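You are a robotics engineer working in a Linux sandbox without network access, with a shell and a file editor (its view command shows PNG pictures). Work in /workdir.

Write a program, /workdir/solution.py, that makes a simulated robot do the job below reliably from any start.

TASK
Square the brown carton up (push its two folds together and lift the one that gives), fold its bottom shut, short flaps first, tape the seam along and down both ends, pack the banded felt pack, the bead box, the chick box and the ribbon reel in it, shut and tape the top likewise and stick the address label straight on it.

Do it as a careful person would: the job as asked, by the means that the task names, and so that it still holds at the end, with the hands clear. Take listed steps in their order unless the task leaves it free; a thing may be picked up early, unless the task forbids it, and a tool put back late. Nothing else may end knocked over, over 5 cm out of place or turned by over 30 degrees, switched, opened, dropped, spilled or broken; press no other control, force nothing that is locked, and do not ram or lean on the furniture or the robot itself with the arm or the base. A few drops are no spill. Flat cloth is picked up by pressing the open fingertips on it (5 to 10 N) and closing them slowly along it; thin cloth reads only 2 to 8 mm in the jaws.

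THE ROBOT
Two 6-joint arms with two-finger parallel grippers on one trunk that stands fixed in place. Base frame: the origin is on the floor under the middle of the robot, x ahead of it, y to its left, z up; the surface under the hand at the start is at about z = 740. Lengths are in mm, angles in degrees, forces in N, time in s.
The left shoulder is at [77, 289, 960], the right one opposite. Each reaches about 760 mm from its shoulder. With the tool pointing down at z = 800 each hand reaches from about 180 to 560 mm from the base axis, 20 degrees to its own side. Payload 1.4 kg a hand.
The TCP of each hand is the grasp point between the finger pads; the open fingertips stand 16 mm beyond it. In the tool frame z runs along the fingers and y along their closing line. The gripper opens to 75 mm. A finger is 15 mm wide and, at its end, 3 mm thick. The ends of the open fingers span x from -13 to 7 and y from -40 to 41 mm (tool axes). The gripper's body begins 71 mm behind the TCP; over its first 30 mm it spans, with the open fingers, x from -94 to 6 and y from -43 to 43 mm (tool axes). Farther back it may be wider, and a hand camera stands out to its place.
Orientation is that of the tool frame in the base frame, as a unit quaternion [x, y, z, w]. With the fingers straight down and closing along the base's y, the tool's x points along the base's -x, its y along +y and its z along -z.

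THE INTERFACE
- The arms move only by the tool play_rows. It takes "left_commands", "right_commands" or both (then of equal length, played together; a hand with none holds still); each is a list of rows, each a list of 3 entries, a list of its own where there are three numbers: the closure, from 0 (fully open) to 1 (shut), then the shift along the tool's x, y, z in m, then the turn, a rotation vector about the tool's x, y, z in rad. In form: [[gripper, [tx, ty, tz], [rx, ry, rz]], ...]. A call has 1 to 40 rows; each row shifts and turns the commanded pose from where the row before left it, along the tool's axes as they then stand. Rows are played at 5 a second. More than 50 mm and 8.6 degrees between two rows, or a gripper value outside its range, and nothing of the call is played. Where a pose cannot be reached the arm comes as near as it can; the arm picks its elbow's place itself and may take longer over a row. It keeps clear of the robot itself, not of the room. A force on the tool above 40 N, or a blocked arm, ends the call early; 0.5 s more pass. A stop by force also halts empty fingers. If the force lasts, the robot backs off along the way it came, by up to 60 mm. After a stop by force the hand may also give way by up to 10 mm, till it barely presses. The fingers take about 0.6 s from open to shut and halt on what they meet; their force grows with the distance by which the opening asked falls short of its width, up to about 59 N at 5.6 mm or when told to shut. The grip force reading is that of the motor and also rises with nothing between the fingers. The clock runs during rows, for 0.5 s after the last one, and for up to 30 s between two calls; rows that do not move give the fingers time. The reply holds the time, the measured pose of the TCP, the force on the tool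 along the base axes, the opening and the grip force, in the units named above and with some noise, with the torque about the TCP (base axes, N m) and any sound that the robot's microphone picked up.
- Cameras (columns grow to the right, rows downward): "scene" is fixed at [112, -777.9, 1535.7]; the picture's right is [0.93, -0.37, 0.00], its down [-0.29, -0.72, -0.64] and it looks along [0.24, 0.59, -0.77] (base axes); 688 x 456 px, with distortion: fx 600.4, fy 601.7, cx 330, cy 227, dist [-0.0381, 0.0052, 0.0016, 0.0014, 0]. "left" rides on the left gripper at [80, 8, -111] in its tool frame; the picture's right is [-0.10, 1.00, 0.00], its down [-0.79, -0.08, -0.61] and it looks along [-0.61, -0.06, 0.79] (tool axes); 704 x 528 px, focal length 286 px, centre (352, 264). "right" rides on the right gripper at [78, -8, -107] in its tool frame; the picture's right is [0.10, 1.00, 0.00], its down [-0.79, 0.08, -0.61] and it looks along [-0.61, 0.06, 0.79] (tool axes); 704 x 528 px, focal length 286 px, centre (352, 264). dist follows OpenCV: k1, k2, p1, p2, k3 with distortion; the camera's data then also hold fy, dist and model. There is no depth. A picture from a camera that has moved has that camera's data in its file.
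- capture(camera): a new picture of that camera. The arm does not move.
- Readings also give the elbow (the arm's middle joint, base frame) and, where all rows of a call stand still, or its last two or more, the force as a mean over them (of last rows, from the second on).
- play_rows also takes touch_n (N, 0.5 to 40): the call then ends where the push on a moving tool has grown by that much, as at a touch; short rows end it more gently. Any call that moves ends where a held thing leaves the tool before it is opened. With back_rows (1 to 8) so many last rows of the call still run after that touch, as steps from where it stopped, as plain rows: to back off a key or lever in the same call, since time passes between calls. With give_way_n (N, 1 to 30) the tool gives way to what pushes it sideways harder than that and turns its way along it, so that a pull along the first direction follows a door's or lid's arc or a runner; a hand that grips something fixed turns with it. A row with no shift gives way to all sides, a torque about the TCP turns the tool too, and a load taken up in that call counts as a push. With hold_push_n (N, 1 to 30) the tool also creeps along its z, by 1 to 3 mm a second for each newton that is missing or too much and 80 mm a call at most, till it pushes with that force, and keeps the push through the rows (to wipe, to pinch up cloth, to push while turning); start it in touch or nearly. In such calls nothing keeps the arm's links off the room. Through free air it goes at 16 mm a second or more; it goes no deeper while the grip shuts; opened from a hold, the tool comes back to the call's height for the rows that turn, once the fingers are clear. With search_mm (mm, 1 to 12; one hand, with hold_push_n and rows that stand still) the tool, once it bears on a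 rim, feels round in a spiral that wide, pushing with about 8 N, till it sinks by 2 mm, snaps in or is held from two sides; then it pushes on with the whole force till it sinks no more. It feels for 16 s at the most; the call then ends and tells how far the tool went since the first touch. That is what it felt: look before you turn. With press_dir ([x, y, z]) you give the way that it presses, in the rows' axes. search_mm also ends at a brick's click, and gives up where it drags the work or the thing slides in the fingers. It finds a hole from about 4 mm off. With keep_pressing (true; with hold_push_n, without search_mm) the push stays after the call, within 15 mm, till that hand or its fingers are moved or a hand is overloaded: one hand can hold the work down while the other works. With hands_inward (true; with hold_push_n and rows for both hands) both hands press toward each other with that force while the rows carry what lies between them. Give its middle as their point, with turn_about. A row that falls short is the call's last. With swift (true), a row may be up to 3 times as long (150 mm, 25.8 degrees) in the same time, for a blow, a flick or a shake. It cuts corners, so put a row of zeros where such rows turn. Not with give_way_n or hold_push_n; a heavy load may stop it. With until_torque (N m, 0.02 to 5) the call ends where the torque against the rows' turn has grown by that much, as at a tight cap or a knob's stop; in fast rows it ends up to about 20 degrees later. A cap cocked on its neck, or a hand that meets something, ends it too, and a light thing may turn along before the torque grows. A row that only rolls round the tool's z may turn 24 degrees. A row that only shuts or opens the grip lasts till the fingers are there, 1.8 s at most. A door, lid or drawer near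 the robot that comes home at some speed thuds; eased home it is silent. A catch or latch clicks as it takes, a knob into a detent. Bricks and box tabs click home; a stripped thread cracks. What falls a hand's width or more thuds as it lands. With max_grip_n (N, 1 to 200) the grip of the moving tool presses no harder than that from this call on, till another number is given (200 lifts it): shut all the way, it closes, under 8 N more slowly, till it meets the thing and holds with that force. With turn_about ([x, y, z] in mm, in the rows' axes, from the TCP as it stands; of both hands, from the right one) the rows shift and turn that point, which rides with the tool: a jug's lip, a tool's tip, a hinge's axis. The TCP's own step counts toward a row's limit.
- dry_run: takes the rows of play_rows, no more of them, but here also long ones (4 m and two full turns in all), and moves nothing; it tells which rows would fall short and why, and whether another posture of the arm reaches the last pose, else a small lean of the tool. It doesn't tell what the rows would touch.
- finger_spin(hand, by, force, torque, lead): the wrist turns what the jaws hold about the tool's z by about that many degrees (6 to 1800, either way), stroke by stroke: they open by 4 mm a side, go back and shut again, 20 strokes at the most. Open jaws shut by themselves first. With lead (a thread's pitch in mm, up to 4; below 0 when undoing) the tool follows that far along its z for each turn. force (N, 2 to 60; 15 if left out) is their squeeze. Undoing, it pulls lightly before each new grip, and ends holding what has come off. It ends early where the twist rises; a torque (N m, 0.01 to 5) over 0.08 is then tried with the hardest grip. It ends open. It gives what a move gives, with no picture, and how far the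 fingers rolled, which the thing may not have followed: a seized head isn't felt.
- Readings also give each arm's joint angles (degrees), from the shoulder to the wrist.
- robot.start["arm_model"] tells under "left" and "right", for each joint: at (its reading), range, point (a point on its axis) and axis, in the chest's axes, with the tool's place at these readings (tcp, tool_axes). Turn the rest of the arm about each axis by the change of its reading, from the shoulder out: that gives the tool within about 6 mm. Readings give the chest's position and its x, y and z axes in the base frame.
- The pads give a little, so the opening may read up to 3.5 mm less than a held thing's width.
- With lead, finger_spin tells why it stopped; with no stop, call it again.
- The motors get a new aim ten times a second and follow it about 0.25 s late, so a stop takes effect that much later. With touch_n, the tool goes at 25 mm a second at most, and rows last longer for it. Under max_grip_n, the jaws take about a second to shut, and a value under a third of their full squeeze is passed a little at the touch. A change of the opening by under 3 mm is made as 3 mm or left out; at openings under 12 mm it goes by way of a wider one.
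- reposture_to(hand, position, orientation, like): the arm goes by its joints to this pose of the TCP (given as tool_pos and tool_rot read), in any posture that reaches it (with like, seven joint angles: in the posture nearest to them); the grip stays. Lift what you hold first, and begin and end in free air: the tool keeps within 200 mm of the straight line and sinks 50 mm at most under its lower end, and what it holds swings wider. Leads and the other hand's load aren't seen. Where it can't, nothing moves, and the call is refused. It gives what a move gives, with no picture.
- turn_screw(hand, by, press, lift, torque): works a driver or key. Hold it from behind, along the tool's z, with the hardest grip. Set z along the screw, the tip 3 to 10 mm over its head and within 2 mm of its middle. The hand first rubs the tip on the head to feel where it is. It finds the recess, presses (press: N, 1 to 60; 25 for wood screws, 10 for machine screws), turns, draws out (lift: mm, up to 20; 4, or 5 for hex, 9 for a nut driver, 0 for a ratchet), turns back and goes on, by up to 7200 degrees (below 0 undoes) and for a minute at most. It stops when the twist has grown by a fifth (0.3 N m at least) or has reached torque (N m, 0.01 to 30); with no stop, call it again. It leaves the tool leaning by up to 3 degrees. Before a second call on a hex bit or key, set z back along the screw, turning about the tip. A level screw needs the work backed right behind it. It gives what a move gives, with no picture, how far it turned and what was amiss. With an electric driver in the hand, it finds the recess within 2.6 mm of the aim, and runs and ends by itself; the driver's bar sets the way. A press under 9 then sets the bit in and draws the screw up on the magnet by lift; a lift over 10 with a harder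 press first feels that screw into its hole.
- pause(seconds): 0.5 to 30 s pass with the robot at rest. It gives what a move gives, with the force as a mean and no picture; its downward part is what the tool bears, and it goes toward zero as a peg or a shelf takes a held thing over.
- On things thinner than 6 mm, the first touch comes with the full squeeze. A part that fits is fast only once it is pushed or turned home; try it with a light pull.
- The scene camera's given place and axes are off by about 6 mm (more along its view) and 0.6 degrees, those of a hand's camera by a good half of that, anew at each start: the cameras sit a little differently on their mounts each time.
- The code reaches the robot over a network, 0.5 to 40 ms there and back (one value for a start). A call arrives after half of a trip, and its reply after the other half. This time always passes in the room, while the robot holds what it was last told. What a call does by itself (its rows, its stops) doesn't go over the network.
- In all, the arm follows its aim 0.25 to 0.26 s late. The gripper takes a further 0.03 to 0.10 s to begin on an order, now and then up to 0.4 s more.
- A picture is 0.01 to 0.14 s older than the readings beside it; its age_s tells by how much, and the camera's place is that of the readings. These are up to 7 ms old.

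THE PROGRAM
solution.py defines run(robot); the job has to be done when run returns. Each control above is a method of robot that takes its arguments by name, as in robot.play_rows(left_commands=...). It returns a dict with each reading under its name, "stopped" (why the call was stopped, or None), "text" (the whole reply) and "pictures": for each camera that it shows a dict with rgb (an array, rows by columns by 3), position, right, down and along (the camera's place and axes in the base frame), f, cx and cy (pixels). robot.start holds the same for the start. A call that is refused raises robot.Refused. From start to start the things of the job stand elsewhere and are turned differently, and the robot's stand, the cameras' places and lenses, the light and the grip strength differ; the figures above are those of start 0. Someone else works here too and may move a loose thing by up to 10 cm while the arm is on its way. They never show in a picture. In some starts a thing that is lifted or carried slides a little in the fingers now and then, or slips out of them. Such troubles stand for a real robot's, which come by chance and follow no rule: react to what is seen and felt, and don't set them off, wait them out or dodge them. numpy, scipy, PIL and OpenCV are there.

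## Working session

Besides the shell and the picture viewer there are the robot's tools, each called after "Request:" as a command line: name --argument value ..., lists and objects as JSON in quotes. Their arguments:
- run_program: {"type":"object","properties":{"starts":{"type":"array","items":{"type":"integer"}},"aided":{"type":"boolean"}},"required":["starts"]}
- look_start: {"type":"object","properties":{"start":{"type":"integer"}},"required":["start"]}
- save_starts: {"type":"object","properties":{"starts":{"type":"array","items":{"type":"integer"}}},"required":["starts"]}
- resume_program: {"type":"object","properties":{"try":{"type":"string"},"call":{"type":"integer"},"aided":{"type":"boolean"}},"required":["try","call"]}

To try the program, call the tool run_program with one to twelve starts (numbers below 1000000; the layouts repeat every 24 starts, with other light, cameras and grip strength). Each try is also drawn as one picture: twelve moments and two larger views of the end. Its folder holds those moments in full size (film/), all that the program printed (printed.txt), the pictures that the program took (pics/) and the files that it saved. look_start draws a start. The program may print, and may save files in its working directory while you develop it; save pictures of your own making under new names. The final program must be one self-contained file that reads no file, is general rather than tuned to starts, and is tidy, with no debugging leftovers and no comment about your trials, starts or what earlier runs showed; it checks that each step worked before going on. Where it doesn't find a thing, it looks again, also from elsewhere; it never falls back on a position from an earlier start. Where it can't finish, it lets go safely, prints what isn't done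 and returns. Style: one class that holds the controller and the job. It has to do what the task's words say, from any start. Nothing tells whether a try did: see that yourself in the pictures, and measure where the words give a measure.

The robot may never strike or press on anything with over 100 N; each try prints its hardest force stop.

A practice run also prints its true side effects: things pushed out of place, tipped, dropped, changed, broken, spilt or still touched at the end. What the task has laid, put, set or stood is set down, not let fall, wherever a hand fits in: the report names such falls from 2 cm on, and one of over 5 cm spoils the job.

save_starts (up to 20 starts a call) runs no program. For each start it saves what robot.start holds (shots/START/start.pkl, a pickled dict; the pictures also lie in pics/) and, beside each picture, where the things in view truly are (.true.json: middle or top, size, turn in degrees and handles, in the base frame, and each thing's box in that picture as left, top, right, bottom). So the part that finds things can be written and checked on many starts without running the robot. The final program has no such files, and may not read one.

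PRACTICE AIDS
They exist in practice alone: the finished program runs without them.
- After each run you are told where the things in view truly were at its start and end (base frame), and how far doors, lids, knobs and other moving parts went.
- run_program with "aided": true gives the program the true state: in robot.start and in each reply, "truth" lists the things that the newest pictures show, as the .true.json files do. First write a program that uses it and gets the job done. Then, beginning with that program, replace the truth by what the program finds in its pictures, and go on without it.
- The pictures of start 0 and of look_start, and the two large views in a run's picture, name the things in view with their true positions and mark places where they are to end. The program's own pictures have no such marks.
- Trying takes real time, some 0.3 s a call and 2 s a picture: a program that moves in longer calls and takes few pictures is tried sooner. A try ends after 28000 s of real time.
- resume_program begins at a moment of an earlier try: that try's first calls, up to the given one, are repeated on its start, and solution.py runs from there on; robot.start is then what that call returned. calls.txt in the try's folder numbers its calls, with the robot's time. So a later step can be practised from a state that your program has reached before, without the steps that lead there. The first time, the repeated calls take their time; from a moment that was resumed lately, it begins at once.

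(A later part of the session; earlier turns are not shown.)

```bash
cd /workdir; cat src/30*
```

```text
class Packer:
    """The controller of both arms, and the job."""

    def __init__(self, robot):
        self.robot = robot
        self.reading = robot.start
        self.random = np.random.default_rng(0)
        self.calibration = {hand: np.zeros(15) for hand in SIDE}
        self.error = dict(self.calibration)
        self.white, self.places = {}, {}
        self.aim = {hand: self.angles(hand) for hand in SIDE}
        self.sag = {hand: np.zeros(6) for hand in SIDE}
        self.opening = {hand: STROKE for hand in SIDE}
        self.holding = {hand: False for hand in SIDE}
        self.load = {hand: np.zeros((0, 4)) for hand in SIDE}
        self.gun_in_hand = None
        self.blocks = {"table": (vec(500, 0, TABLE - 100), np.eye(3), vec(900, 1200, 100)),
                       "stand": (vec(-20, 0, 600), np.eye(3), vec(150, 400, 295))}

    # ------------------------------------------------------------------ kinematics

    def angles(self, hand):
        """The arm's joint angles as they read now."""
        axes = Rotation.from_quat(self.reading[hand + "_tool_rot"]).as_matrix()
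        fine = inverse(hand, np.array(self.reading[hand + "_tool_pos"], float), axes)
        coarse = np.delete(np.array(self.reading[hand + "_joint angles"], float), 2)
        return fine if np.abs(fine - coarse).max() < 1 else coarse

    def pose(self, hand, q=None, point=(0, 0, 0)):
        """Where a point of the tool truly is, and the tool's axes, at these joint readings or now."""
        q = self.angles(hand) if q is None else q
        position, axes = forward(hand, q + offsets(q, self.error[hand]))[:2]
        return position + self.error[hand][6:9] + apply(axes, point), axes

    def solve(self, hand, place, axes, point=(0, 0, 0)):
        """Joint readings that bring a point of the tool to a place."""
        position = place - apply(axes, point) - self.error[hand][6:9]
        q = inverse(hand, position, np.broadcast_to(axes, position.shape + (3,)))
        return q - offsets(q - self.error[hand][:6], self.error[hand])

    def jacobian(self, hand, q, point):
        """The point's motion (m) for a radian of each joint, one joint a row."""
        position, axes, (shoulder, elbow, wrist, neck), link = forward(hand, q + offsets(q, self.error[hand]))
        place, side, across = position + apply(axes, point), SIDE[hand], link[..., 1]
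        joints = ((-side * Z, vec(60, 300 * side, 0)), (across, shoulder), (across, elbow), (across, wrist),
                  (-side * link[..., 0], neck), (-side * axes[..., 2], neck))
        return np.stack([np.cross(axis, place - origin) for axis, origin in joints], -2) / 1000

    def loaded(self, hand, q, force, point):
        """The aim at which the soft arm stands at q while the point pushes with the force."""
        return q + np.degrees(apply(self.jacobian(hand, q, point), force) / STIFFNESS)

    def push(self, hand, point):
        """The force with which a point of the tool pushes, from how far the joints have given way."""
        q = self.angles(hand)
        weight = 1 / vec(6, 6, 6, 1, 1, 1)
        torque = STIFFNESS * np.radians(self.aim[hand] - self.sag[hand] - q)
        return np.linalg.lstsq(weight[:, None] * self.jacobian(hand, q, point), weight * torque, rcond=None)[0]

    # ------------------------------------------------------------------ planning

    def balls(self, hand, q, opening=None):
        """Centres and radii of the balls that fill the hand, its load and the arm."""
        position, axes, (shoulder, elbow, wrist, neck), link = forward(hand, q + offsets(q, self.error[hand]))
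        local = np.vstack([hand_balls(self.opening[hand] if opening is None else opening), self.load[hand]])
        arm = [neck + link @ vec(-63, 0, 0), neck + link @ vec(-55, 0, -45), wrist]
        arm += [wrist + (elbow - wrist) * share for share in (0.2, 0.4, 0.6, 0.8, 1)]
        arm += [elbow + (shoulder - elbow) * share for share in (0.25, 0.5)]
        centres = np.concatenate([position[..., None, :] + local[:, :3] @ np.swapaxes(axes, -1, -2),
                                  np.stack(arm, -2)], -2)
        return centres + self.error[hand][6:9], np.r_[local[:, 3], 36, 32, 42, [38] * 5, 40, 40]

    def clearance(self, hand, q, blocks, opening=None, touching=False):
        """The least gap to the blocks; if the fingertips touch, a smaller gap counts as much near them."""
        centres, radii = self.balls(hand, q, opening)
        gaps = block_gaps(centres, blocks) - radii
        if touching:
            behind = 16 - hand_balls(0)[:, 2]
            fingers = gaps[..., :len(behind)]
            fingers[...] = np.where(behind < 5, 25, fingers * np.maximum(50 / behind, 1))
        return gaps.min(-1)

    def arms_gap(self, hand, q, other_q, opening=None, other_opening=None):
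        return ball_gaps(self.balls(hand, q, opening), self.balls(OTHER[hand], other_q, other_opening))

    def surroundings(self, *without):
        return [block for name, block in self.blocks.items() if not name.startswith(without)]

    def forget(self, *names):
        self.blocks = {name: block for name, block in self.blocks.items() if not name.startswith(names)}

    def plan(self, hand, knots, point, opening, beside=None, rigid=False, touching=False):
        """The best way through knots, each of which offers many poses for a point of the tool.

        A knot is a dict of place, axes, blocks and, if need be, force and dislike. A rigid way takes the same one
        of the poses at every knot. The other arm stands at beside, or goes through it knot by knot.
        """
        found = []
        for knot in knots:
            q = self.solve(hand, knot["place"], knot["axes"], point).reshape(-1, 6)
            room = np.minimum(margin(q), margin(self.loaded(hand, q, knot.get("force", 0 * Z), point)))
            found.append((q, np.where(room > 1.5, np.maximum(14 - room, 0) ** 2 / 25 + knot.get("dislike", 0), np.inf)))
        able = np.isfinite(sum(cost for _, cost in found)) if rigid else True
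        total, trail = None, []
        for number, (knot, (q, cost)) in enumerate(zip(knots, found)):
            index = np.flatnonzero(able & np.isfinite(cost))
            gap = self.clearance(hand, q[index], knot["blocks"], opening, touching)
            index, cost = index[gap > 0], (cost[index] + np.maximum(22 - gap, 0) ** 3 / 700)[gap > 0]
            if beside is not None:
                other = beside["q"][number] if isinstance(beside, dict) else beside
                gap = self.arms_gap(hand, q[index], other, opening, beside["opening"] if isinstance(beside, dict) else None)
                index, cost = index[gap > ARMS_APART], (cost + np.maximum(55 - gap, 0) ** 2 / 150)[gap > ARMS_APART]
            if not len(index):
                return None
            before = np.zeros(len(index), int)
            if total is not None:
                last, last_q = trail[-1][:2]
                a, b = q[index], last_q
                step = ((a * a).sum(1)[:, None] + (b * b).sum(1) - 2 * a @ b.T) / 300
                step = np.where(index[:, None] == last, step, np.inf if rigid else step + step ** 2 / 8 + 0.3) + total
                before, cost = step.argmin(1), cost + step.min(1)
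            total = cost
            trail.append((index, q[index], before))
            if rigid:
                able = np.isin(np.arange(len(q)), index)
        choice, indices, way = total.argmin(), [], []
        for index, q, before in trail[::-1]:
            indices, way, choice = [index[choice]] + indices, [q[choice]] + way, before[choice]
        force = np.array([knot.get("force", 0 * Z) for knot in knots])
        return dict(q=np.array(way), aims=self.loaded(hand, np.array(way), force, point), index=indices[0],
                    cost=total.min(), opening=opening)

    def plan_one(self, hand, what, knots, point, opening, **manner):
        way = self.plan(hand, knots, point, opening, self.angles(OTHER[hand]), **manner)
        if way is None:
            raise Trouble(f"the {hand} hand finds no way to {what}")
        return way

    def plan_both(self, what, tasks):
        """Ways for both hands that keep clear of each other; a task holds the arguments of plan."""
        pairs = []
        for hand in SIDE:
            first = self.plan(hand, **tasks[hand])
            second = first and self.plan(OTHER[hand], beside=first, **tasks[OTHER[hand]])
            if second:
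                pairs.append({hand: first, OTHER[hand]: second})
        if not pairs:
            raise Trouble(f"the hands find no way to {what}")
        return min(pairs, key=lambda pair: sum(way["cost"] for way in pair.values()))

    def route(self, hand, goal, other_q, blocks, opening):
        """Knots of a way through free air from where the arm is to the goal, or None."""
        other = self.balls(OTHER[hand], other_q)

        def gaps(q):
            balls = self.balls(hand, q, opening)
            return np.minimum((block_gaps(balls[0], blocks) - balls[1]).min(-1), ball_gaps(balls, other) - ARMS_APART + 15)

        def way_out(q):
            position, axes = self.pose(hand, q)
            ends = self.solve(hand, position + 55 * np.vstack([-axes[:, 2], Z, unit(self.random.normal(size=(60, 3)))]), axes)
            room = np.minimum(gaps(q + (ends - q) * vec(0.15, 0.3, 0.5, 1)[:, None, None]), 40).sum(0)
            return ends[np.argmax(np.where(margin(ends) > min(3, margin(q)), room, -np.inf))] if gaps(q) < 28 else q

        def rate(vias):
            knots = np.concatenate([np.broadcast_to(first, (len(vias), 1, 6)), vias, np.broadcast_to(last, (len(vias), 1, 6))], 1)
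            legs = np.diff(knots, axis=1)
            gap = gaps(knots[:, :-1, None] + legs[:, :, None] * np.linspace(0, 1, 10, endpoint=False)[:, None])
            length = np.linalg.norm(legs * vec(2, 2, 1.5, 1, 1, 0.7), axis=-1)
            crowding = (np.maximum(35 - gap, 0) ** 2).mean(2) * (length + 3) / 150
            return (length + crowding).sum(1) + 30 * np.maximum(least + 8 - gap.min((1, 2)), 0)

        start = self.angles(hand)
        if gaps(blend([start, goal], np.linspace(0, 1, 60))).min() > min(28, gaps(np.array([start, goal])).min() - 1):
            return np.array([goal])
        first, last = way_out(start), way_out(goal)
        least = min(10, gaps(np.array([first, last])).min() - 8)
        for attempt in range(6):
            vias = blend([first, last], vec(0.25, 0.5, 0.75))
            for spread in (22 + 8 * attempt, 20, 14, 14, 9, 9, 6, 6, 4):
                noise = self.random.normal(size=(32, 3, 6)) * 0.6 + self.random.normal(size=(32, 1, 6)) * 0.8
                noise *= self.random.random((32, 3, 1)) * (self.random.random((32, 1, 6)) < 0.7)
                trials = np.clip(np.vstack([[vias], vias + spread * noise]), LOWEST + 5, HIGHEST - 5)
                vias = trials[rate(trials).argmin()]
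            knots = np.vstack([first, vias, last])
            if gaps(blend(knots, np.linspace(0, 4, 150))).min() > least:
                return np.vstack([knots, goal])
        return None

    # ------------------------------------------------------------------ moving

    def call(self, name, **arguments):
        reply = getattr(self.robot, name)(**arguments)
        self.reading = {**self.reading, "heard": None, **reply}
        return reply

    def play(self, ways, openings=None, mm=10.0, deg=3.0, **manner):
        """Take the arms' aims through knots, knot by knot together; tells whether they got through."""
        for hand in ways:
            self.opening[hand] = (openings or {}).get(hand, self.opening[hand])
        knots = {hand: np.vstack([self.aim[hand], way]) for hand, way in ways.items()}
        count = max(len(way) for way in knots.values()) - 1
        fine = np.linspace(0, count, 24 * count + 1)
        effort = np.full(len(fine) - 1, 1e-4)
        for hand, way in knots.items():
            q = blend(way, fine * (len(way) - 1) / count)
            position, axes = forward(hand, q)[:2]
            effort = np.max([effort, np.linalg.norm(np.diff(position, axis=0), axis=1) / mm,
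                             angle_between(axes[1:], axes[:-1]) / deg, np.abs(np.diff(q, axis=0)).max(1) / 10], 0)
        effort = np.r_[0, np.cumsum(effort)]
        steps = np.interp(np.linspace(0, effort[-1], int(np.ceil(effort[-1])) + 1), effort, fine)
        first = 0
        while first < len(steps) - 1:
            commands, ends = {}, {}
            for hand, way in knots.items():
                q = np.vstack([self.aim[hand], blend(way, steps[first + 1:first + 41] * (len(way) - 1) / count)])
                commands[hand + "_commands"], ends[hand] = self.rows(hand, q), q[-1]
            reading = self.call("play_rows", **commands, **manner)
            if not reading["stopped"] and not any("out of reach" in key for key in reading):
                self.aim.update(ends)
                first += 40
                continue
            self.aim.update({hand: self.angles(hand) for hand in ways})
            if "left the tool" not in (reading["stopped"] or "") or any(self.holding[hand] for hand in ways):
                return False
            first += int(re.search(r"row (\d+)", reading["stopped"]).group(1)) - 1
        return True

    def rows(self, hand, q):
        """Rows of play_rows that lead through these joint angles."""
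        position, axes = forward(hand, q)[:2]
        back = np.swapaxes(axes[:-1], 1, 2)
        shifts = apply(back, np.diff(position, axis=0)) / 1000
        turns = Rotation.from_matrix(back @ axes[1:]).as_rotvec()
        closure = float(1 - self.opening[hand] / STROKE)
        return [[closure, s.tolist(), t.tolist()] for s, t in zip(shifts, turns)]

    def jaws(self, hand, opening, **manner):
        """Open or shut the jaws and tell how wide they stand."""
        self.opening[hand] = opening
        row = [float(1 - opening / STROKE), [0, 0, 0], [0, 0, 0]]
        return self.call("play_rows", **{hand + "_commands": [row] * 2}, **manner)[hand + "_grip_width"]

    def travel(self, goals, openings=None, blocks=None, mm=40.0, deg=7.5):
        """Take one arm or both through free air to new joint angles."""
        blocks = blocks or self.surroundings()
        openings = {hand: (openings or {}).get(hand, self.opening[hand]) for hand in goals}
        widest = {hand: max(openings[hand], self.opening[hand]) for hand in goals}
        for order in (list(goals), list(goals)[::-1])[:len(goals)]:
            places, ways = {hand: self.angles(hand) for hand in SIDE}, {}
            for hand in order:
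                ways[hand] = self.route(hand, goals[hand], places[OTHER[hand]], blocks, widest[hand])
                places[hand] = goals[hand]
            if all(way is not None for way in ways.values()):
                break
        else:
            raise Trouble("there is no free way for the arms")
        moves = [{hand: way} for hand, way in ways.items()]
        if len(ways) == 2:
            both = [blend(np.vstack([self.aim[hand], ways[hand]]), np.linspace(0, len(ways[hand]), 40)) for hand in SIDE]
            if self.arms_gap("left", *both, widest["left"], widest["right"]).min() > ARMS_APART:
                moves = [ways]
        for move in moves:
            if not self.play(move, openings, mm, deg):
                raise Trouble("an arm was stopped on its way")

    def park(self, *hands):
        goals = {hand: PARKED for hand in hands if np.abs(self.aim[hand] - PARKED).max() > 2}
        if goals:
            self.travel(goals)

    def arrive(self, ways, blocks=None):
        """Travel to the first knots of planned ways and learn how far the arms sag there."""
        self.travel({hand: way["q"][0] + self.sag[hand] for hand, way in ways.items()},
                    {hand: way["opening"] for hand, way in ways.items()}, blocks)
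        for hand in ways:
            self.sag[hand] += 0.7 * (self.aim[hand] - self.angles(hand) - self.sag[hand])

    def best_hand(self, planner):
        """The cheaper of the two hands' ways."""
        ways = {hand: planner(hand) for hand in SIDE}
        hand = min(SIDE, key=lambda hand: ways[hand]["cost"] if ways[hand] else np.inf)
        return {hand: ways[hand]}

    def approach(self, name, planner):
        """Go to the start of ways to a thing and look at it from there; tells the ways for where it is then."""
        moved = np.inf
        for _ in range(5):
            ways = planner()
            if not all(ways.values()):
                raise Trouble(f"the hands find no way to the {name}")
            self.park(*[hand for hand in SIDE if hand not in ways])
            self.arrive(ways)
            if moved < 12:
                return ways
            moved = self.look_again(name, ways)
        raise Trouble(f"the {name} doesn't stay put")

    def settle(self, hand, q, mm=12.0, deg=4.0):
        """Go to joint angles and make up once for how far the arm falls short of them."""
        for _ in range(2):
            self.play({hand: [q + self.sag[hand]]}, mm=mm, deg=deg)
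            self.sag[hand] = self.sag[hand] + 0.8 * (q - self.angles(hand))

    def follow(self, ways, knots, mm=8.0, deg=3.0, trim=None, opening=None):
        """Go through some knots of planned ways, with their forces."""
        aims = {hand: np.clip(way["aims"][list(knots)] + self.sag[hand] + (trim or {}).get(hand, 0), LOWEST + 0.3, HIGHEST - 0.3)
                for hand, way in ways.items()}
        if not self.play(aims, None if opening is None else dict.fromkeys(ways, opening), mm, deg):
            raise Trouble("an arm was stopped at its work")

    def track(self, ways, knots, trim=None, gain=0.8, most=14.0, **manner):
        """Follow planned ways knot by knot, making up for forces that differ from the planned ones."""
        trim = trim or {hand: np.zeros(6) for hand in ways}
        for number in knots:
            self.follow(ways, [number], trim=trim, **manner)
            for hand, way in ways.items():
                if np.linalg.norm(self.push(hand, TIP)) < most:
                    trim[hand] = trim[hand] + gain * (way["q"][number] - self.angles(hand))
        return trim
```

```bash
cd /workdir; cat src/35* src/40* src/50*
```

```text
    # ------------------------------------------------------------------ seeing

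    def view(self, hand):
        """A new picture; the table in the camera's first one sets what counts as white."""
        picture = self.call("capture", camera=hand)["pictures"][hand]
        if hand not in self.white:
            view = View(hand, self.angles(hand), picture, 1)
            colours = view.sample(view.rgb, view.pixels(MAP[60:130, 60:250], self.error[hand])).reshape(-1, 3)
            colours = colours[np.ptp(colours, axis=1) < 0.22 * colours.max(1)]
            self.white[hand] = np.median(colours[colours.sum(1) > 0.7 * np.percentile(colours.sum(1), 80)], 0)
        return View(hand, self.angles(hand), picture, self.white[hand])

    def from_above(self, views, masks, height):
        """A map of the share of the views in whose masks each spot at a height above the table lies."""
        votes, seen, points = 0, 0.02, MAP + height * Z
        for view, mask in zip(views, masks):
            pixels = view.pixels(points, self.error[view.hand])
            sight = view.camera(self.error[view.hand])[0] - points
            weight = unit(sight)[..., 2] ** 4 * np.nan_to_num(view.sample(mask | (1 - view.hidden()), pixels))
            votes, seen = votes + weight * np.nan_to_num(view.sample(mask, pixels)), seen + weight
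        return np.float32(votes / seen)

    def search(self, views, name):
        """Places and turns at which a thing's colour shows from above, the best first."""
        model, scores = rigid_model(name, (0, 0, 0)), []
        top = max(centre[2] + np.abs(axes[2]) @ half for centre, axes, half in model["shape"](model["guess"]))
        share = self.from_above(views, [view.patches(model["colour"]) for view in views], top - TABLE - 3)
        spots = np.stack(np.meshgrid(*[np.arange(-80, 81) * MAP_STEP] * 2, 0, indexing="ij"), -1)[:, :, 0]
        for deg in TURNS[name]:
            gaps = block_gaps(spots, [footprint(block) for block in model["shape"]((0, 0, deg))])
            inside, ring = gaps < 2, (gaps > 8) & (gaps < 30)
            scores.append(cv2.filter2D(share, -1, inside / inside.sum() - 0.7 * ring / ring.sum(), borderType=cv2.BORDER_CONSTANT))
        scores = np.array(scores)
        for _ in range(3):
            way, *cell = np.unravel_index(scores.argmax(), scores.shape)
            yield vec(*MAP[tuple(cell)][:2], TURNS[name][way])
            scores[:, np.linalg.norm(MAP - MAP[tuple(cell)], axis=-1) < 70] = -1

    def fit(self, views, models, slack, gates=GATES, hints=()):
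        """Fit things to the outlines in some views, and with them the errors of the arms that took the views.

        A model holds a colour, a function that gives blocks, a guess of its arguments and how far they may be off.
        Gates tell, in falling order, by how many pixels an outline may miss. A hint gives residuals of an arm's errors.
        Tells for each thing its arguments and how many points of outline agree with it.
        """
        hands = {view.hand for view in views}
        state = {**{name: model["guess"] for name, model in models.items()}, **{hand: self.error[hand] for hand in hands}}
        guess, spread = {**state, **self.calibration}, {**{name: model["spread"] for name, model in models.items()}, **dict.fromkeys(hands, slack)}
        edges = {name: [view.outline(model["colour"]) for view in views] for name, model in models.items()}
        owner = {name: np.repeat(np.arange(len(views)), [edge.shape[1] for edge in edges[name]]) for name in models}
        edges = {name: np.concatenate(edges[name], 1) for name in models}

        def misses(state, chosen, side=0):
            origins, axes = (np.array(part) for part in zip(*[view.camera(state[view.hand]) for view in views]))
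            return [views[0].focal * ray_gaps(origins[owner[name][some]], apply(axes[owner[name][some]], edges[name][side, some]),
                                              models[name]["shape"](state[name])) for name, some in chosen.items()]

        def residuals(state):
            return np.concatenate([weights * np.concatenate(misses(state, chosen))] + [hint(state) for hint in hints]
                                  + [(state[key] - guess[key]) / spread[key] for key in state])

        every = {name: np.arange(len(owner[name])) for name in models}
        for gate in gates:
            chosen, weights = {}, []
            for name, miss, outer in zip(models, misses(state, every), misses(state, every, 1)):
                some = np.flatnonzero((np.abs(miss) < 2.5 * gate) & (outer - miss > 0.5))
                chosen[name] = some = some[::1 + len(some) // 500]
                trust = 1 / (1 + (miss[some] / gate) ** 2) ** 2
                total = np.bincount(owner[name][some], trust, len(views))[owner[name][some]]
                weights.append(np.sqrt(trust * np.minimum(8 / total, 0.5)) / max(0.7, gate / 6))
            weights, free = np.concatenate(weights), [(key, step) for key in state for step in np.diag(spread[key]) if step.max() > 0.02]
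            now = residuals(state)
            slopes = np.array([residuals({**state, key: state[key] + step / 100}) - now for key, step in free]).T * 100
            for (key, step), amount in zip(free, np.linalg.lstsq(slopes, -now, rcond=None)[0]):
                state[key] = state[key] + amount * step
        self.error = {**self.error, **{hand: state[hand] for hand in hands}}
        return {name: (state[name], np.sum((np.abs(miss) < 1.5) & (outer - miss > 0.5)))
                for name, miss, outer in zip(models, misses(state, every), misses(state, every, 1))}

    def match(self, views, colour, blocks):
        """How well blocks agree with the views, up to 1: their colour fills them and ends at their outline."""
        pixels = np.stack(np.meshgrid(np.arange(3, 704, 5), np.arange(3, 528, 5)), -1).reshape(-1, 2)
        counts = np.zeros((2, 2))
        for view in views:
            origin, axes = view.camera(self.error[view.hand])
            gaps = view.focal * ray_gaps(origin[None], view.rays(pixels) @ axes.T, blocks)
            filled, plain, hidden = (image[pixels[:, 1], pixels[:, 0]] for image in (view.patches(colour), view.mask(colour), view.hidden()))
            shown = (hidden == 0) | (plain == 1)
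            for row, (zone, right) in enumerate((((-12 < gaps) & (gaps < -2), filled), ((2 < gaps) & (gaps < 12), 1 - plain))):
                counts[row] += right[zone & shown].sum(), (zone & shown).sum()
        return (counts[:, 0] / (counts[:, 1] + 3)).sum() - 1

    def best_fit(self, views, model, shifts, slack=0 * SLACK):
        """Fit a thing from several guesses; tells how well the best fit matches, and its arguments."""
        fits = []
        for shift in shifts:
            guess = model["guess"] + np.pad(shift, (0, len(model["guess"]) - 3))
            self.error = {**self.error, **{view.hand: self.calibration[view.hand] for view in views}}
            arguments, count = self.fit(views, {"thing": {**model, "guess": guess}}, slack + 0.001)["thing"]
            fits.append((count, arguments, self.error))
        _, arguments, self.error = max(fits, key=lambda fit: fit[0])
        return self.match(views, model["colour"], model["shape"](arguments)), arguments

    def find(self, views, name):
        """Search the whole table for a thing; tells how well it matches, and its place."""
        turns = (0, 45, 90, 135) if name.endswith("box") else (0,)
        fits = []
        for place in self.search(views, name):
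            fits.append(self.best_fit(views, rigid_model(name, place), [deg * Z for deg in turns]))
            if fits[-1][0] > FAIR_MATCH:
                break
        return max(fits, key=lambda fit: fit[0])

    def right_way_round(self, views, place):
        """The flat carton's outline is the same after half a turn, but the slots between its flaps lie off its middle."""
        other = vec(*place[:2] + 2 * HALF_WIDTH * heading(place[2])[:2], place[2] + 180)
        across, along = combinations((-100, -85, -70, 70, 85, 100), range(34, 47, 2))
        slots = np.column_stack([along, across, 10 + 0 * along]).reshape(6, -1, 3)

        def darkness(place):
            origin, axes = on_table(place)
            values = np.vstack([view.sample(view.value, view.pixels(origin + slots @ axes.T, self.error[view.hand])) for view in views])
            return np.nanmedian(values.min(1) / values.max(1))

        return min((place, other), key=darkness)

    def note(self, name, place):
        self.places[name] = place
        self.blocks.update(bulk(name, place))

    def tour(self):
        """Views of the whole table from both hands."""
        views = []
        for hand in ("right", "left"):
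            self.park(OTHER[hand])
            for q in SURVEY[hand]:
                with suppress(Trouble):
                    self.travel({hand: vec(*q)}, {hand: STROKE})
                    views.append(self.view(hand))
        return views

    def survey(self, views):
        """Find all things, and with them the errors of both arms."""
        hints = [fingertip_hint([view for view in views if view.hand == hand]) for hand in SIDE]
        name = "flat carton"
        place = self.fit(views, {name: rigid_model(name, next(self.search(views, name)))}, UNKNOWN, GATES, hints)[name][0]
        self.calibration = self.error
        models = {name: rigid_model(name, self.right_way_round(views, place))}
        models.update({name: rigid_model(name, self.find(views, name)[1]) for name in TURNS if name not in models})
        self.calibration = dict.fromkeys(SIDE, np.zeros(15))
        for name, (place, _) in self.fit(views, models, UNKNOWN, GATES[2:], hints).items():
            self.note(name, place)
        self.calibration = self.error
        bare = self.from_above(views, [np.uint8((view.saturation < 0.12) & (view.value > 0.55)) for view in views], 0) > 0.6
        covered = block_gaps(MAP, [footprint(block) for name, place in self.places.items() for block in bulk(name, place).values()]) < 0
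        top = cv2.morphologyEx(np.uint8(bare | covered), cv2.MORPH_CLOSE, np.ones((15, 15)))
        self.inland = MAP_STEP * cv2.distanceTransform(np.pad(top, 1), cv2.DIST_L2, 5)[1:-1, 1:-1]
        return {name: self.match(views, model["colour"], model["shape"](self.places[name])) for name, model in models.items()}

    # ------------------------------------------------------------------ squaring the carton

    def squaring(self, flat, steps, heights):
        """Ways on which the fingertips push the two folds together while the right one follows its fold up.

        The hands lean, with the jaws so far open that one fingertip stands on the table while the other is level with
        the fold. A step holds the wall's angle, the push, the right hand's lift, a gap to the folds and a slide.
        """
        origin, (along, away, _) = flat[0], flat[1].T
        deg, push, lift, gap, slide = np.array(steps, float).T
        low = origin + times(slide - HALF_LENGTH, along) + CARD * Z
        high = low + times(2 * HALF_LENGTH + 2 * HALF_WIDTH * cos(deg), along) + times(2 * HALF_WIDTH * sin(deg), Z)
        diagonal, risen, slope = unit(high - low), np.clip((deg - 20) / 70, 0, 1.3), np.tan(np.radians(GAUGE_LEAN))
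        climb = np.clip(deg - 55, 0, 20)
        plans = {"left": (low + times(climb * cos(deg) - gap, along) + times(climb * sin(deg), Z),
                          times(slope + 0.8 * risen, along) + times(0.15 * risen, away),
                          times(push * (diagonal @ along), along) - times(3 * (gap <= 0) * (deg < 50), Z)),
                 "right": (high + times(gap, along), times(0.45 * risen, away) - slope * along,
                           times(lift, Z) - times(push, diagonal))}
        ways = {}
        for hand, (place, lean, force) in plans.items():
            q = self.solve(hand, place + times(heights[hand], Z), frame(lean - Z, -away), GAUGE_TIP[hand])
            ways[hand] = dict(q=q, aims=self.loaded(hand, q, force, GAUGE_TIP[hand]), opening=GAUGE[hand])
        return ways

    def open_up(self, flat, slide):
        """Push the folds together, lift the right one past the square and slide the carton to where it has room."""
        ways = self.squaring(flat, [(2, 0, 0, 14, 0)] * 3, dict.fromkeys(SIDE, vec(55, 20, -11)))
        self.arrive(ways)
        self.follow(ways, [1, 2], mm=6)
        heights = {hand: self.pose(hand, point=GAUGE_TIP[hand])[0][2] - self.pose(hand, ways[hand]["q"][2], GAUGE_TIP[hand])[0][2] - 11
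                   for hand in SIDE}
        steps = [(deg, push, lift, 0, 0) for deg, push, lift in (
            (2, 0, -3), (2, 3, -3), (2, 6, -2), (2, 12, 0), (2, 18, 1), (5, 18, 1), (9, 18, 1), (13, 14, 1), (20, 9, 0),
            (30, 6, 0), (45, 4, 0), (60, 4, 0))]
        steps += [(deg, 4, 0, 0, share * slide) for deg, share in ((70, 0), (80, 0), (88, 0.5), (96, 1), (105, 1))]
        self.follow(self.squaring(flat, steps, heights), range(len(steps)), deg=2.5)
        return flat[0] + slide * flat[1][:, 0], flat[1]

    def overbend(self, flat):
        """The right fingertip bends the walls far past the square, so that they spring back to it."""
        origin, (along, away, _) = flat[0], flat[1].T
        self.lift_off("left", 70 * Z - 90 * along)
        self.park("left")
        deg = vec(112, 120, 127, 133, 137, 128, 120, 112, 104, 96, 88)
        radius = 2 * HALF_WIDTH + np.where(np.arange(11) > 4, 1.2 * np.maximum(125 - deg, 0), 0)
        place = origin + times(HALF_LENGTH + radius * cos(deg), along) + times(CARD + radius * sin(deg), Z)
        q = self.solve("right", place, self.pose("right")[1], GAUGE_TIP["right"])
        force = times(np.where(np.arange(11) > 4, np.clip((deg - 105) / 12, 0, 3), 4), -Z)
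        ways = {"right": dict(q=q, aims=self.loaded("right", q, force, GAUGE_TIP["right"]))}
        self.track(ways, [0, 1, 2, 3, 4, 4], gain=0.5, most=7, mm=12)
        self.call("pause", seconds=20)
        self.follow(ways, range(5, 11), mm=18)
        self.lift_off("right", 30 * Z + 60 * along)

    # ------------------------------------------------------------------ turning the carton

    def flight(self, start, goal, roll, ends, size):
        """Poses (share of the way, centre, axes) in which the carton goes clear of the table, rolling about its x."""
        (centre, axes), (end_centre, end_axes) = start, goal
        swing = Rotation.from_matrix(end_axes @ (axes @ turn(X, roll)).T).as_rotvec()
        path = [(share, centre + (end_centre - centre) * share,
                 Rotation.from_rotvec(swing * share).as_matrix() @ axes @ turn(X, roll * share))
                for share in np.linspace(0, 1, 3 + int(abs(roll) / 18))]
        lifts = [TABLE + 20 - lowest_point(whole_carton(box, ends, size)) for _, *box in path]
        return [(share, c + Z * lift, a) for lift, (share, c, a) in zip(lifts, path)]

    def plan_stand(self, hand, start, goal, ends, size, bend=28.0):
        """A way on which one hand takes the lying carton by its upper near flap and stands it up.

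        The hand comes from above, so the jaws first bend the flap up; the carton follows as it is lifted.
        """
        centre, axes = start
        hinge = vec(0, CARD / 2 - size[1], -HALF_HEIGHT)
        tilted = axes @ turn(X, -bend)
        taken = centre + axes @ hinge - tilted @ hinge, tilted
        slant, side, along = combinations(range(-72, 73, 6), (1, -1), (-30, -15, 0, 15, 30))
        fingers = times(cos(slant), Z) + times(sin(slant), X)
        grip = frame(fingers, times(side, np.cross(Y, fingers)))
        point = hinge - (FLAP - 12) * Z + times(along, X)
        steps = ([(taken[0] + rise * Z, tilted, back, start) for rise, back in ((-18, 60), (-16, -12), (6, -12))]
                 + [(c, a, 0, (c, a)) for _, c, a in self.flight(taken, goal, bend - 90, ends, size)]
                 + [(goal[0] - 3 * Z, goal[1], 0, goal), (*goal, 50, goal)])
        knots = [dict(place=c + apply(a, point - back * fingers), axes=a @ grip, dislike=np.abs(along) / 60,
                      blocks=self.surroundings("carton") + tube(box, hinge, ends, size)) for c, a, back, box in steps]
        return self.plan(hand, knots, 0 * Z, 64, PARKED, rigid=True)

    def stand_up(self, start, goal, ends, size):
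        self.blocks["carton"] = whole_carton(start, ends, size)
        ways = {hand: self.plan_stand(hand, start, goal, ends, size) for hand in SIDE}
        if not any(ways.values()):
            raise Trouble("the hands find no way to stand the carton up")
        hand = min((hand for hand in SIDE if ways[hand]), key=lambda hand: ways[hand]["cost"])
        ways, last = {hand: ways[hand]}, len(ways[hand]["q"]) - 1
        self.park(OTHER[hand])
        self.arrive(ways)
        self.follow(ways, [1, 2])
        if not 0.8 < self.jaws(hand, 0) < 8:
            raise Trouble("the fingers missed the flap")
        self.holding[hand] = True
        self.follow(ways, range(3, last), mm=12, deg=4)
        self.holding[hand] = False
        self.jaws(hand, 30)
        self.follow(ways, [last], mm=12)
        self.blocks["carton"] = whole_carton(goal, ends, size)

    def plan_lay(self, start, goal, driver, squeeze=8.0):
        """Ways on which the hands lift the carton by its long walls, roll it a quarter turn and set it down.

        The driver's open fingertips turn it; the other hand's shut ones are the bearing opposite. Both hold only
        with their ends, so the fingers have to point nearly straight at the walls.
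        """
        ends, spot, bearing = (FLAP, 2), vec(0, -15, 15), OTHER[driver]
        steps = ([(0, *start, gap, force, 0) for gap, force in ((28, 0), (3, 0), (0, squeeze))]
                 + [(*pose, 0, squeeze, 0.5) for pose in self.flight(start, goal, -90, ends, CROSSWISE)]
                 + [(1, goal[0] - 2 * Z, goal[1], 0, squeeze, 0)] + [(1, *goal, gap, 0, 0) for gap in (3, 28)])
        spin, first, last = combinations(range(0, 360, 10), range(-24, 25, 8), range(-24, 25, 8))
        knots = {hand: [] for hand in SIDE}
        for share, c, a, gap, force, weight in steps:
            blocks = self.surroundings("carton") + [whole_carton((c, a), ends, CROSSWISE)]
            pitch, up = first + (last - first) * share, times(cos(spin), Y) + times(sin(spin), Z)
            choices = {driver: a @ frame(times(sin(pitch), up) + SIDE[driver] * times(cos(pitch), X), up),
                       bearing: ATTITUDES[SIDE[bearing] * ATTITUDES[:, :, 2] @ a[:, 0] > cos(36)]}
            for hand, choice in choices.items():
                out = -SIDE[hand] * a[:, 0]
                knot = press_knot(c + out * (CROSSWISE[0] + gap) + a @ spot, out, force, blocks, choice)
                knots[hand].append({**knot, "force": knot["force"] + weight * Z, "dislike": 8 * knot["dislike"]})
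        return self.plan_both("turn the carton", {
            driver: dict(knots=knots[driver], point=TIP, opening=56, rigid=True, touching=True),
            bearing: dict(knots=knots[bearing], point=TIP, opening=0, touching=True)})

    def lay_down(self, start):
        """Both hands give the standing carton a quarter turn on to its far end; tells where it lies then."""
        self.blocks["carton"], choices = whole_carton(start, (FLAP, 2), CROSSWISE), []
        for driver in SIDE:
            for ahead, azimuth in ((30, 80), (60, 70), (60, 80), (0, 85)):
                goal = lying(start[0][:2] + vec(ahead, 0), azimuth, CROSSWISE)
                with suppress(Trouble):
                    choices.append((self.plan_lay(start, goal, driver), goal))
        if not choices:
            raise Trouble("the hands find no way to turn the carton")
        ways, goal = min(choices, key=lambda choice: sum(way["cost"] for way in choice[0].values()))
        self.arrive(ways)
        self.follow(ways, range(1, len(ways["left"]["q"])), mm=10, deg=3.5)
        self.blocks["carton"] = whole_carton(goal, (FLAP, 2), CROSSWISE)
        return goal
```

```bash
cd /workdir; cat src/60* src/70* src/80*
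```

```text
    # ------------------------------------------------------------------ folding the flaps

    def fold_short(self, box, skew):
        """Both hands hook the short flaps and draw them in against each other, so that the carton stays put.

        A skew carton is pushed near its sharp corners, which squares it as the flaps go in.
        """
        steps = ((-12, 0, 45), (-12, 0, 0), (0, 1, 0), (12, 2, 0), (28, 4, 0), (45, 4.5, 0), (62, 4.5, 0),
                 (80, 4.5, 0), (94, 4.5, 0), (70, 1, 0), (42, 0, 0), (38, 0, 30))
        blocks = self.surroundings("carton") + open_carton(box, {"far": -3, "near": -3})
        ways = self.plan_both("fold the short flaps", {hand: dict(
            knots=[hook_knot(box, hand, deg, 55, force, blocks, 30, 0.9 * skew, rise) for deg, force, rise in steps],
            point=TIP, opening=30, touching=True) for hand in SIDE})
        self.arrive(ways, self.surroundings("carton") + open_carton(box, dict.fromkeys(FLAPS, 0)))
        self.track(ways, range(1, 9), gain=0.5, most=9)
        self.call("pause", seconds=2)
        self.follow(ways, range(9, len(steps)), mm=15)

    def crease_short(self, box):
        """Each hand pinches a short flap far down toward its wall, so that it stays level when it springs back."""
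        wide, narrow = 54, 26
        steps = ((16, -52, 0), (16, -25, 0.5), (16, 0, 3), (16, 14, 4.5), (16, 26, 4.5), (narrow / 2 - CARD / 2, 40, 4.5))
        blocks = self.surroundings("carton") + open_carton(box, {"far": 0, "near": 0})[2:]
        ways = self.plan_both("crease the short flaps", {hand: dict(
            knots=[pinch_knot(box, hand, *step, blocks) for step in steps], point=TIP, opening=wide)
            for hand in SIDE})
        self.arrive(ways, self.surroundings("carton") + open_carton(box, {"far": 0, "near": 0, "left": 50, "right": 50}))
        trim = self.track(ways, range(1, 5))
        trim = self.track(ways, [5, 5], trim, opening=narrow)
        self.call("pause", seconds=22)
        self.track(ways, [4], trim, opening=wide)
        self.follow(ways, [2, 1, 0], mm=15)

    def fold_long(self, box):
        """Both hands push the long flaps down together and hold them till they have taken a set."""
        steps = ((-22, 58, 0), (-6, 58, 0), (5, 58, 2), (13, 59, 4), (21, 60, 5), (30, 61, 5), (40, 61, 5),
                 (50, 60, 5), (62, 57, 5), (75, 54, 5.5), (88, 50, 6), (62, 57, 0), (35, 61, 0), (10, 70, 0))

        def knot(name, deg, radius, force):
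            folds = {"left": 90, "right": 90, "far": max(deg, 0), "near": max(deg, 0)}
            return fold_knot(box, name, deg, radius, force, self.surroundings("carton") + open_carton(box, folds))

        ways = self.plan_both("fold the long flaps", {hand: dict(
            knots=[knot(name, *step) for step in steps], point=TIP, opening=0, touching=True)
            for hand, name in (("left", "far"), ("right", "near"))})
        self.arrive(ways, self.surroundings("carton") + open_carton(box, {"left": 90, "right": 90, "far": 0, "near": 0}))
        self.track(ways, range(1, 11))
        self.call("pause", seconds=15)
        self.follow(ways, range(11, len(steps)), mm=15)

    # ------------------------------------------------------------------ the tape gun

    def gun_grip(self, gun, grip, heights):
        """Joint angles of the right arm for a grip on the lying gun, at these heights above it."""
        (origin, axes), (point, tool) = gun, grip
        return self.solve("right", origin + apply(axes, point) + times(heights, Z), axes @ tool)

    def grasp_gun(self, gun, grip):
        way = self.gun_grip(gun, grip, [70, 0])
        self.blocks.update(gun_blocks(gun))
        self.arrive({"right": dict(q=way, opening=48)})
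        self.settle("right", way[1])
        if not 17 < self.jaws("right", 0) < 27:
            self.release_gun(gun, grip)
            raise Trouble("the fingers missed the tape gun's handle")
        self.forget("gun")

    def release_gun(self, gun, grip):
        self.holding["right"], self.load["right"] = False, np.zeros((0, 4))
        self.jaws("right", 48)
        self.play({"right": self.gun_grip(gun, grip, [30, 70]) + self.sag["right"]}, mm=20)
        self.blocks.update(gun_blocks(gun))

    def swing_gun(self, gun, deg):
        """Turn the lying gun about its roll and tell where it lies then."""
        self.grasp_gun(gun, TURNING_GRIP)
        way = self.gun_grip(swung(gun, np.linspace(0, deg, 6)), TURNING_GRIP, [4, 6, 6, 6, 6, 0])
        self.play({"right": way + self.sag["right"]}, mm=12, deg=4)
        self.release_gun(swung(gun, deg), TURNING_GRIP)
        return swung(gun, deg)

    def gun_swing(self, gun):
        """The turn that lets the hand take the gun with its camera toward the nose, as taping needs."""
        turns = np.arange(-20, 91, 5)
        room = [min(margin(self.gun_grip(swung(gun, deg), TAPING_GRIP, [90, 0])).min(),
                    margin(self.gun_grip(swung(gun, deg), TURNING_GRIP, [70, 0])).min()) for deg in turns]
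        return turns[np.argmax(np.minimum(room, 18) - np.abs(turns) / 50)]

    def take_gun(self, gun):
        self.grasp_gun(gun, TAPING_GRIP)
        position, tool = self.pose("right")
        point, axes = TAPING_GRIP
        held = tool.T @ gun[1]
        held = frame(held[:, 2] - Y * held[1, 2], held[:, 0] - Y * held[1, 0])
        self.gun_in_hand = -held @ (gun[1].T @ (position - gun[0]) * vec(1, 0, 1) + point * Y), held
        self.holding["right"] = True
        self.load["right"] = np.column_stack([self.gun_in_hand[0] + GUN_BALLS[:, :3] @ held.T, GUN_BALLS[:, 3]])
        if not self.play({"right": self.gun_grip(gun, TAPING_GRIP, [40, 90]) + self.sag["right"]}, mm=12):
            raise Trouble("the tape gun slipped")

    def gun_aim(self, origin, axes, force=0 * Z, weight=GUN_WEIGHT):
        """The aim at which the held gun's roller stands at a place and pushes with a force."""
        point, held = self.gun_in_hand
        q = self.solve("right", origin, axes @ held.T, point)
        return self.loaded("right", q, force, point) + self.loaded("right", q, weight * Z, point + held @ GUN_MASS) - q

    def lay_gun(self, gun):
        origin, axes = gun
        self.travel({"right": self.gun_aim(origin + 60 * Z, axes)})
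        self.play({"right": [self.gun_aim(origin + 8 * Z, axes), self.gun_aim(origin, axes, weight=0)]}, mm=8)
        self.release_gun(gun, TAPING_GRIP)

    # ------------------------------------------------------------------ taping

    def roll(self, lane, along, height, tilt, into=None, push=0.0, feel=True, mm=6.0):
        """One step of the roller in the plane of the seam: it pushes into a face and keeps its place otherwise.

        The lane holds the carton's pose, the force found so far and how far off its faces were felt.
        """
        centre, axes = lane["box"]
        point = self.gun_in_hand[0]
        place, force = vec(along, 0, height) + lane["shift"], lane["force"]
        if into is not None:
            force = force + into * (push - force @ into)
        if not self.play({"right": [self.gun_aim(centre + axes @ place, axes @ rolling(tilt), axes @ force)]}, mm=mm):
            raise Trouble("the tape gun was stopped")
        lane["heard"] += str(self.reading["heard"]).replace(",", " ").split()
        miss = place - axes.T @ (self.pose("right", point=point)[0] - centre)
        motion = self.jacobian("right", self.angles("right"), point) @ axes
        lane["force"] = force + 0.8 * np.linalg.solve(1000 * motion.T @ (motion / STIFFNESS[:, None]), miss)
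        if into is not None and feel:
            lane["shift"] = np.clip(lane["shift"] - into * (miss @ into), -12, 12)

    def roller_angles(self, lane, along, height, tilt):
        centre, axes = lane["box"]
        return self.gun_aim(centre + axes @ vec(along, 0, height), axes @ rolling(tilt), weight=0)

    def hold_flaps(self, box, beside):
        """The left hand's open fingertips shut both long flaps and hold the carton down."""
        blocks = self.surroundings("carton") + [whole_carton(box, (FLAP, 0))]
        knots = [hold_knot(box, *step, blocks) for step in ((75, 0), (45, 0), (25, 6), (10, 11), (0, 16))]
        way = self.plan("left", knots, TIP, 60, beside, rigid=True, touching=True)
        if way is None:
            raise Trouble("the left hand finds no way to hold the flaps")
        self.arrive({"left": way})
        self.track({"left": way}, range(1, len(knots)), gain=0.5, most=20)
        self.blocks["carton"] = whole_carton(box, (FLAP, 2))

    def hold_top(self, box, beside):
        """The left hand's shut fingertips hold the carton down on its tape, out of the gun's way."""
        centre, axes = box
        blocks = self.surroundings("carton") + [whole_carton(box, (FLAP, 0))]
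        tools = ATTITUDES[ATTITUDES[:, 2, 2] < -cos(45)]
        ways = []
        for along, across in ((0, 10), (25, 10), (0, 35), (25, 35)):
            spot = centre + axes @ vec(along, across, HALF_HEIGHT + CARD / 2)
            knots = [press_knot(spot + height * Z, Z, force, blocks, tools) for height, force in ((40, 0), (3, 0), (0, 15))]
            ways.append(self.plan("left", knots, TIP, 0, dict(q=beside, opening=22), rigid=True, touching=True))
        if not any(ways):
            raise Trouble("the left hand finds no way to hold the carton")
        way = min(filter(None, ways), key=lambda way: way["cost"])
        self.arrive({"left": way})
        self.follow({"left": way}, [1, 2])

    def lift_off(self, hand, shift):
        position, axes = self.pose(hand)
        self.play({hand: self.solve(hand, position + np.array([10 * Z, shift]), axes) + self.sag[hand]}, mm=15)

    def tape(self, box):
        """With the gun in hand, tape up the right end wall, along the seam and down the left end wall, and cut."""
        centre, axes = box
        lane = dict(box=(centre, axes * vec(-1, -1, 1)), force=0 * Z, shift=0 * Z, heard=[])
        wall, top = OUTSIDE[0] + ROLLER, HALF_HEIGHT + CARD / 2 + ROLLER
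        self.hold_flaps(box, self.roller_angles(lane, -98, top, -5))
        self.travel({"right": self.gun_aim(centre + lane["box"][1] @ vec(-152, 0, -5), lane["box"][1] @ rolling(-3))})
        for along in (-145, -134):
            self.roll(lane, along, -5, -3)
        for height, push in ((-5, 3), (-5, 4.5), (-5, 6), (12, 5.5), (30, 5), (43, 4.5), (48, 2)):
            self.roll(lane, -wall, height, -3, X, push)
        if "rip" not in lane["heard"]:
            raise Trouble("the tape didn't take on the end wall")
        for along, height in ((-wall - 2, 58), (-122, top + 1)):
            self.roll(lane, along, height, -3, X, 1, feel=False)
        for along, push in ((-106, 4), (-95, 8), (-80, 9)):
            self.roll(lane, along, top, -3, -Z, push)
        self.lift_off("left", 60 * Z - 50 * axes[:, 0])
        self.park("left")
        for along, tilt in ((-55, -12), (-25, -22), (5, -32), (35, -42), (65, -50), (90, -52)):
            self.roll(lane, along, top, tilt, -Z, 8, mm=8)
        self.hold_top(box, [self.roller_angles(lane, *step) for step in ((90, top, -52), (wall, -3, -52), (wall, -3, -25))])
        for along, push in ((99, 7), (105, 4), (118, 1)):
            self.roll(lane, along, top, -52, -Z, push, feel=False)
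        lane["force"][2] = 0
        self.roll(lane, wall + 1, 50, -52, -X, 0, feel=False)
        for height, push in ((44, 2), (41, 5), (27, 5.5), (12, 5.5), (-1, 5.5)):
            self.roll(lane, wall, height, -52, -X, push)
        for height, tilt in ((-1, -44), (-2, -37), (-3, -31), (-3, -25), (0, -18), (2, -12)):
            if "snap" not in lane["heard"]:
                self.roll(lane, wall, height, tilt, -X, 3.5, feel=False)
        if "snap" not in lane["heard"]:
            raise Trouble("the tape wasn't cut")
        self.roll(lane, wall + 5, 0, -40, -X, 0, feel=False)
        self.roll(lane, wall + 40, 40, -40, mm=12)
        self.lift_off("left", 50 * Z)
        self.park("left")

    # ------------------------------------------------------------------ the goods

    def plan_pick(self, hand, name, block, lean):
        """A way down to a thing, which the jaws take across its width; the hand leans by so much at the most."""
        centre, axes, half = block
        tilt, roll, spin = combinations(np.arange(-lean, lean + 1, 4), (-10, 0, 10) if lean > 10 else (0,),
                                        range(0, 360, 15 if half[0] == half[1] else 180))
        tool = axes @ turn(Z, spin) @ DOWN @ turn(Y, tilt) @ turn(X, roll)
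        tip = TIP + times(np.where(half[0] > half[1], 4, -1), X)
        depth = np.minimum(13 + np.abs(roll) / 2 + np.abs(tilt) / 10, 2 * half[2] - 5 - np.abs(roll) / 2 - 10 * np.abs(sin(tilt)))
        place = centre + times(half[2] - depth, Z)
        knots = [dict(place=place + times(height, unit(Z - tool[:, :, 2])), axes=tool, blocks=self.surroundings(name),
                      dislike=np.abs(tilt) / 6 + np.abs(roll) / 3) for height in (80, 40, 0)]
        return self.plan(hand, knots, tip, min(2 * half[1] + 22, STROKE), PARKED, rigid=True, touching=True)

    def pick(self, hand, name, lean):
        """Take a thing and tell its centre and axes in the tool's frame."""
        way = self.approach(name, lambda: {hand: self.plan_pick(hand, name, self.blocks[name], lean)})[hand]
        centre, axes, half = self.blocks[name]
        self.follow({hand: way}, [1], mm=15)
        self.settle(hand, way["q"][2])
        position, tool = self.pose(hand)
        if not 2 * half[1] - 8 < self.jaws(hand, 0, max_grip_n=20) < 2 * half[1] + 4:
            self.let_go(hand, way["opening"])
            self.follow({hand: way}, [1, 0], mm=20)
            raise Trouble(f"the fingers missed the {name}")
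        point, held = tool.T @ (centre - position) * vec(1, 0, 1), frame(tool[2] * vec(1, 0, 1), X + 0.01 * Z)
        balls = filled(half)
        self.holding[hand], self.load[hand] = True, np.column_stack([point + balls[:, :3] @ held.T, balls[:, 3]])
        self.forget(name)
        self.follow({hand: way}, [1, 0], mm=20)
        return point, held

    def let_go(self, hand, opening):
        self.holding[hand], self.load[hand] = False, np.zeros((0, 4))
        self.jaws(hand, opening, max_grip_n=200)

    def set_down(self, hand, name, grip, spots):
        """Set a held thing down at the first of some spots, each a place and a heading, that the hand can reach."""
        (point, held), half = grip, GOODS[name]
        for place, azimuth in spots:
            centre, axes = vec(*place, TABLE + half[2]), turn(Z, azimuth)
            tool = axes @ turn(Z, vec(0, 180)) @ held.T
            knots = [dict(place=centre + height * Z, axes=tool, blocks=self.surroundings("table")) for height in (70, 20, 0)]
            way = self.plan(hand, knots, point, 2 * half[1] + 14, self.angles(OTHER[hand]), rigid=True)
            if way:
                break
        else:
            raise Trouble(f"there is no room for the {name}")
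        self.arrive({hand: {**way, "opening": 0}})
        self.follow({hand: way}, [1], mm=15)
        self.settle(hand, way["q"][2])
        self.let_go(hand, way["opening"])
        self.blocks[name] = centre, axes, half
        self.follow({hand: way}, [1, 0], mm=20)

    def plan_stow(self, box, name, grip):
        """A way on which the left hand lowers a thing into the carton.

        The short flaps will sweep both ends of the carton, so the things lie in two stacks across its middle. The
        hand nearly fills the carton; it leans so as to reach the sides.
        """
        (centre, axes), (point, held), half = box, grip, GOODS[name]
        side, out, under = STOWAGE[name]
        floor = TABLE + FLOOR + (2 * GOODS[under][2] if under else 0)
        last = axes @ turn(X, side * 18) @ frame(-Z, -X)
        place = vec(*centre[:2], floor + 3 + np.abs(last[2] @ held) @ half) + axes @ vec(6, side * out, 0) - last @ (point * Z)
        blocks = self.surroundings("carton") + open_carton(box, dict.fromkeys(FLAPS, 0))
        knots = []
        for height in (205, 170, 135, 105, 80, 60, 40, 22, 0):
            pitch, ahead, back, rise = combinations(np.arange(0, height / 5 + 1, 5), np.arange(0, height / 6 + 1, 8),
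                                                    np.linspace(0, min(height / 3, out), 4), (0,) if height else (0, 3, 6, 9))
            knots.append(dict(place=place + times(height + rise, Z) + times(ahead, axes[:, 0]) - times(side * back, axes[:, 1]),
                              axes=axes @ turn(X, side * 18) @ turn(Y, -pitch) @ frame(-Z, -X), blocks=blocks, dislike=rise / 3))
        return {**self.plan_one("left", f"put the {name} in", knots, 0 * Z, 2 * half[1] + 7), "opening": 0}

    def stow(self, name, grip):
        ways = self.approach("carton", lambda: {"left": self.plan_stow(self.box, name, grip)})
        self.follow(ways, [1, 2], mm=16)
        trim = self.track(ways, range(3, 9), gain=0.5, most=4, mm=12)
        self.let_go("left", 2 * GOODS[name][1] + 7)
        self.follow(ways, range(7, -1, -1), trim=trim, mm=16)

    def plan_shift(self, hand, start, goal):
        """A way on which one hand takes the open carton by a flap and slides it to another place."""
        (centre, axes), (end, end_axes) = start, goal
        flap, slant, side = combinations(range(4), range(-48, 49, 6), (1, -1))
        out = np.array([sign * np.eye(3)[axis] for axis, sign in FLAPS.values()])[flap.astype(int)]
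        fingers = times(sin(slant), np.cross(Z, out)) - times(cos(slant), Z)
        grip, point = frame(fingers, times(side, np.cross(out, fingers))), out * (OUTSIDE - CARD / 2) + (SHORT_CREASE + FLAP - 14) * Z
        swing = arctan(*(axes[:, [1, 0]].T @ end_axes[:, 0]))
        knots = []
        for share, back in [(0, 65), (0, 0), (0.33, 0), (0.67, 0), (1, 0), (1, 65)]:
            c, a = centre + share * (end - centre), turn(Z, share * swing) @ axes
            knots.append(dict(place=c + apply(a, point - back * fingers), axes=a @ grip, dislike=np.abs(slant) / 40,
                              blocks=self.surroundings("carton") + open_carton((c, a), dict.fromkeys(FLAPS, 0))))
        return self.plan(hand, knots, 0 * Z, 44, PARKED, rigid=True)

    def shift(self, goal):
        ways = self.approach("carton", lambda: self.best_hand(lambda hand: self.plan_shift(hand, self.box, goal)))
        hand, = ways
        self.settle(hand, ways[hand]["q"][1])
        if not 0.8 < self.jaws(hand, 0) < 8:
            raise Trouble("the fingers missed the flap")
        self.follow(ways, [2, 3, 4], mm=10)
        self.jaws(hand, 44)
        self.follow(ways, [5], mm=15)
        self.box, self.blocks["carton"] = goal, whole_carton(goal, (0, FLAP))
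```

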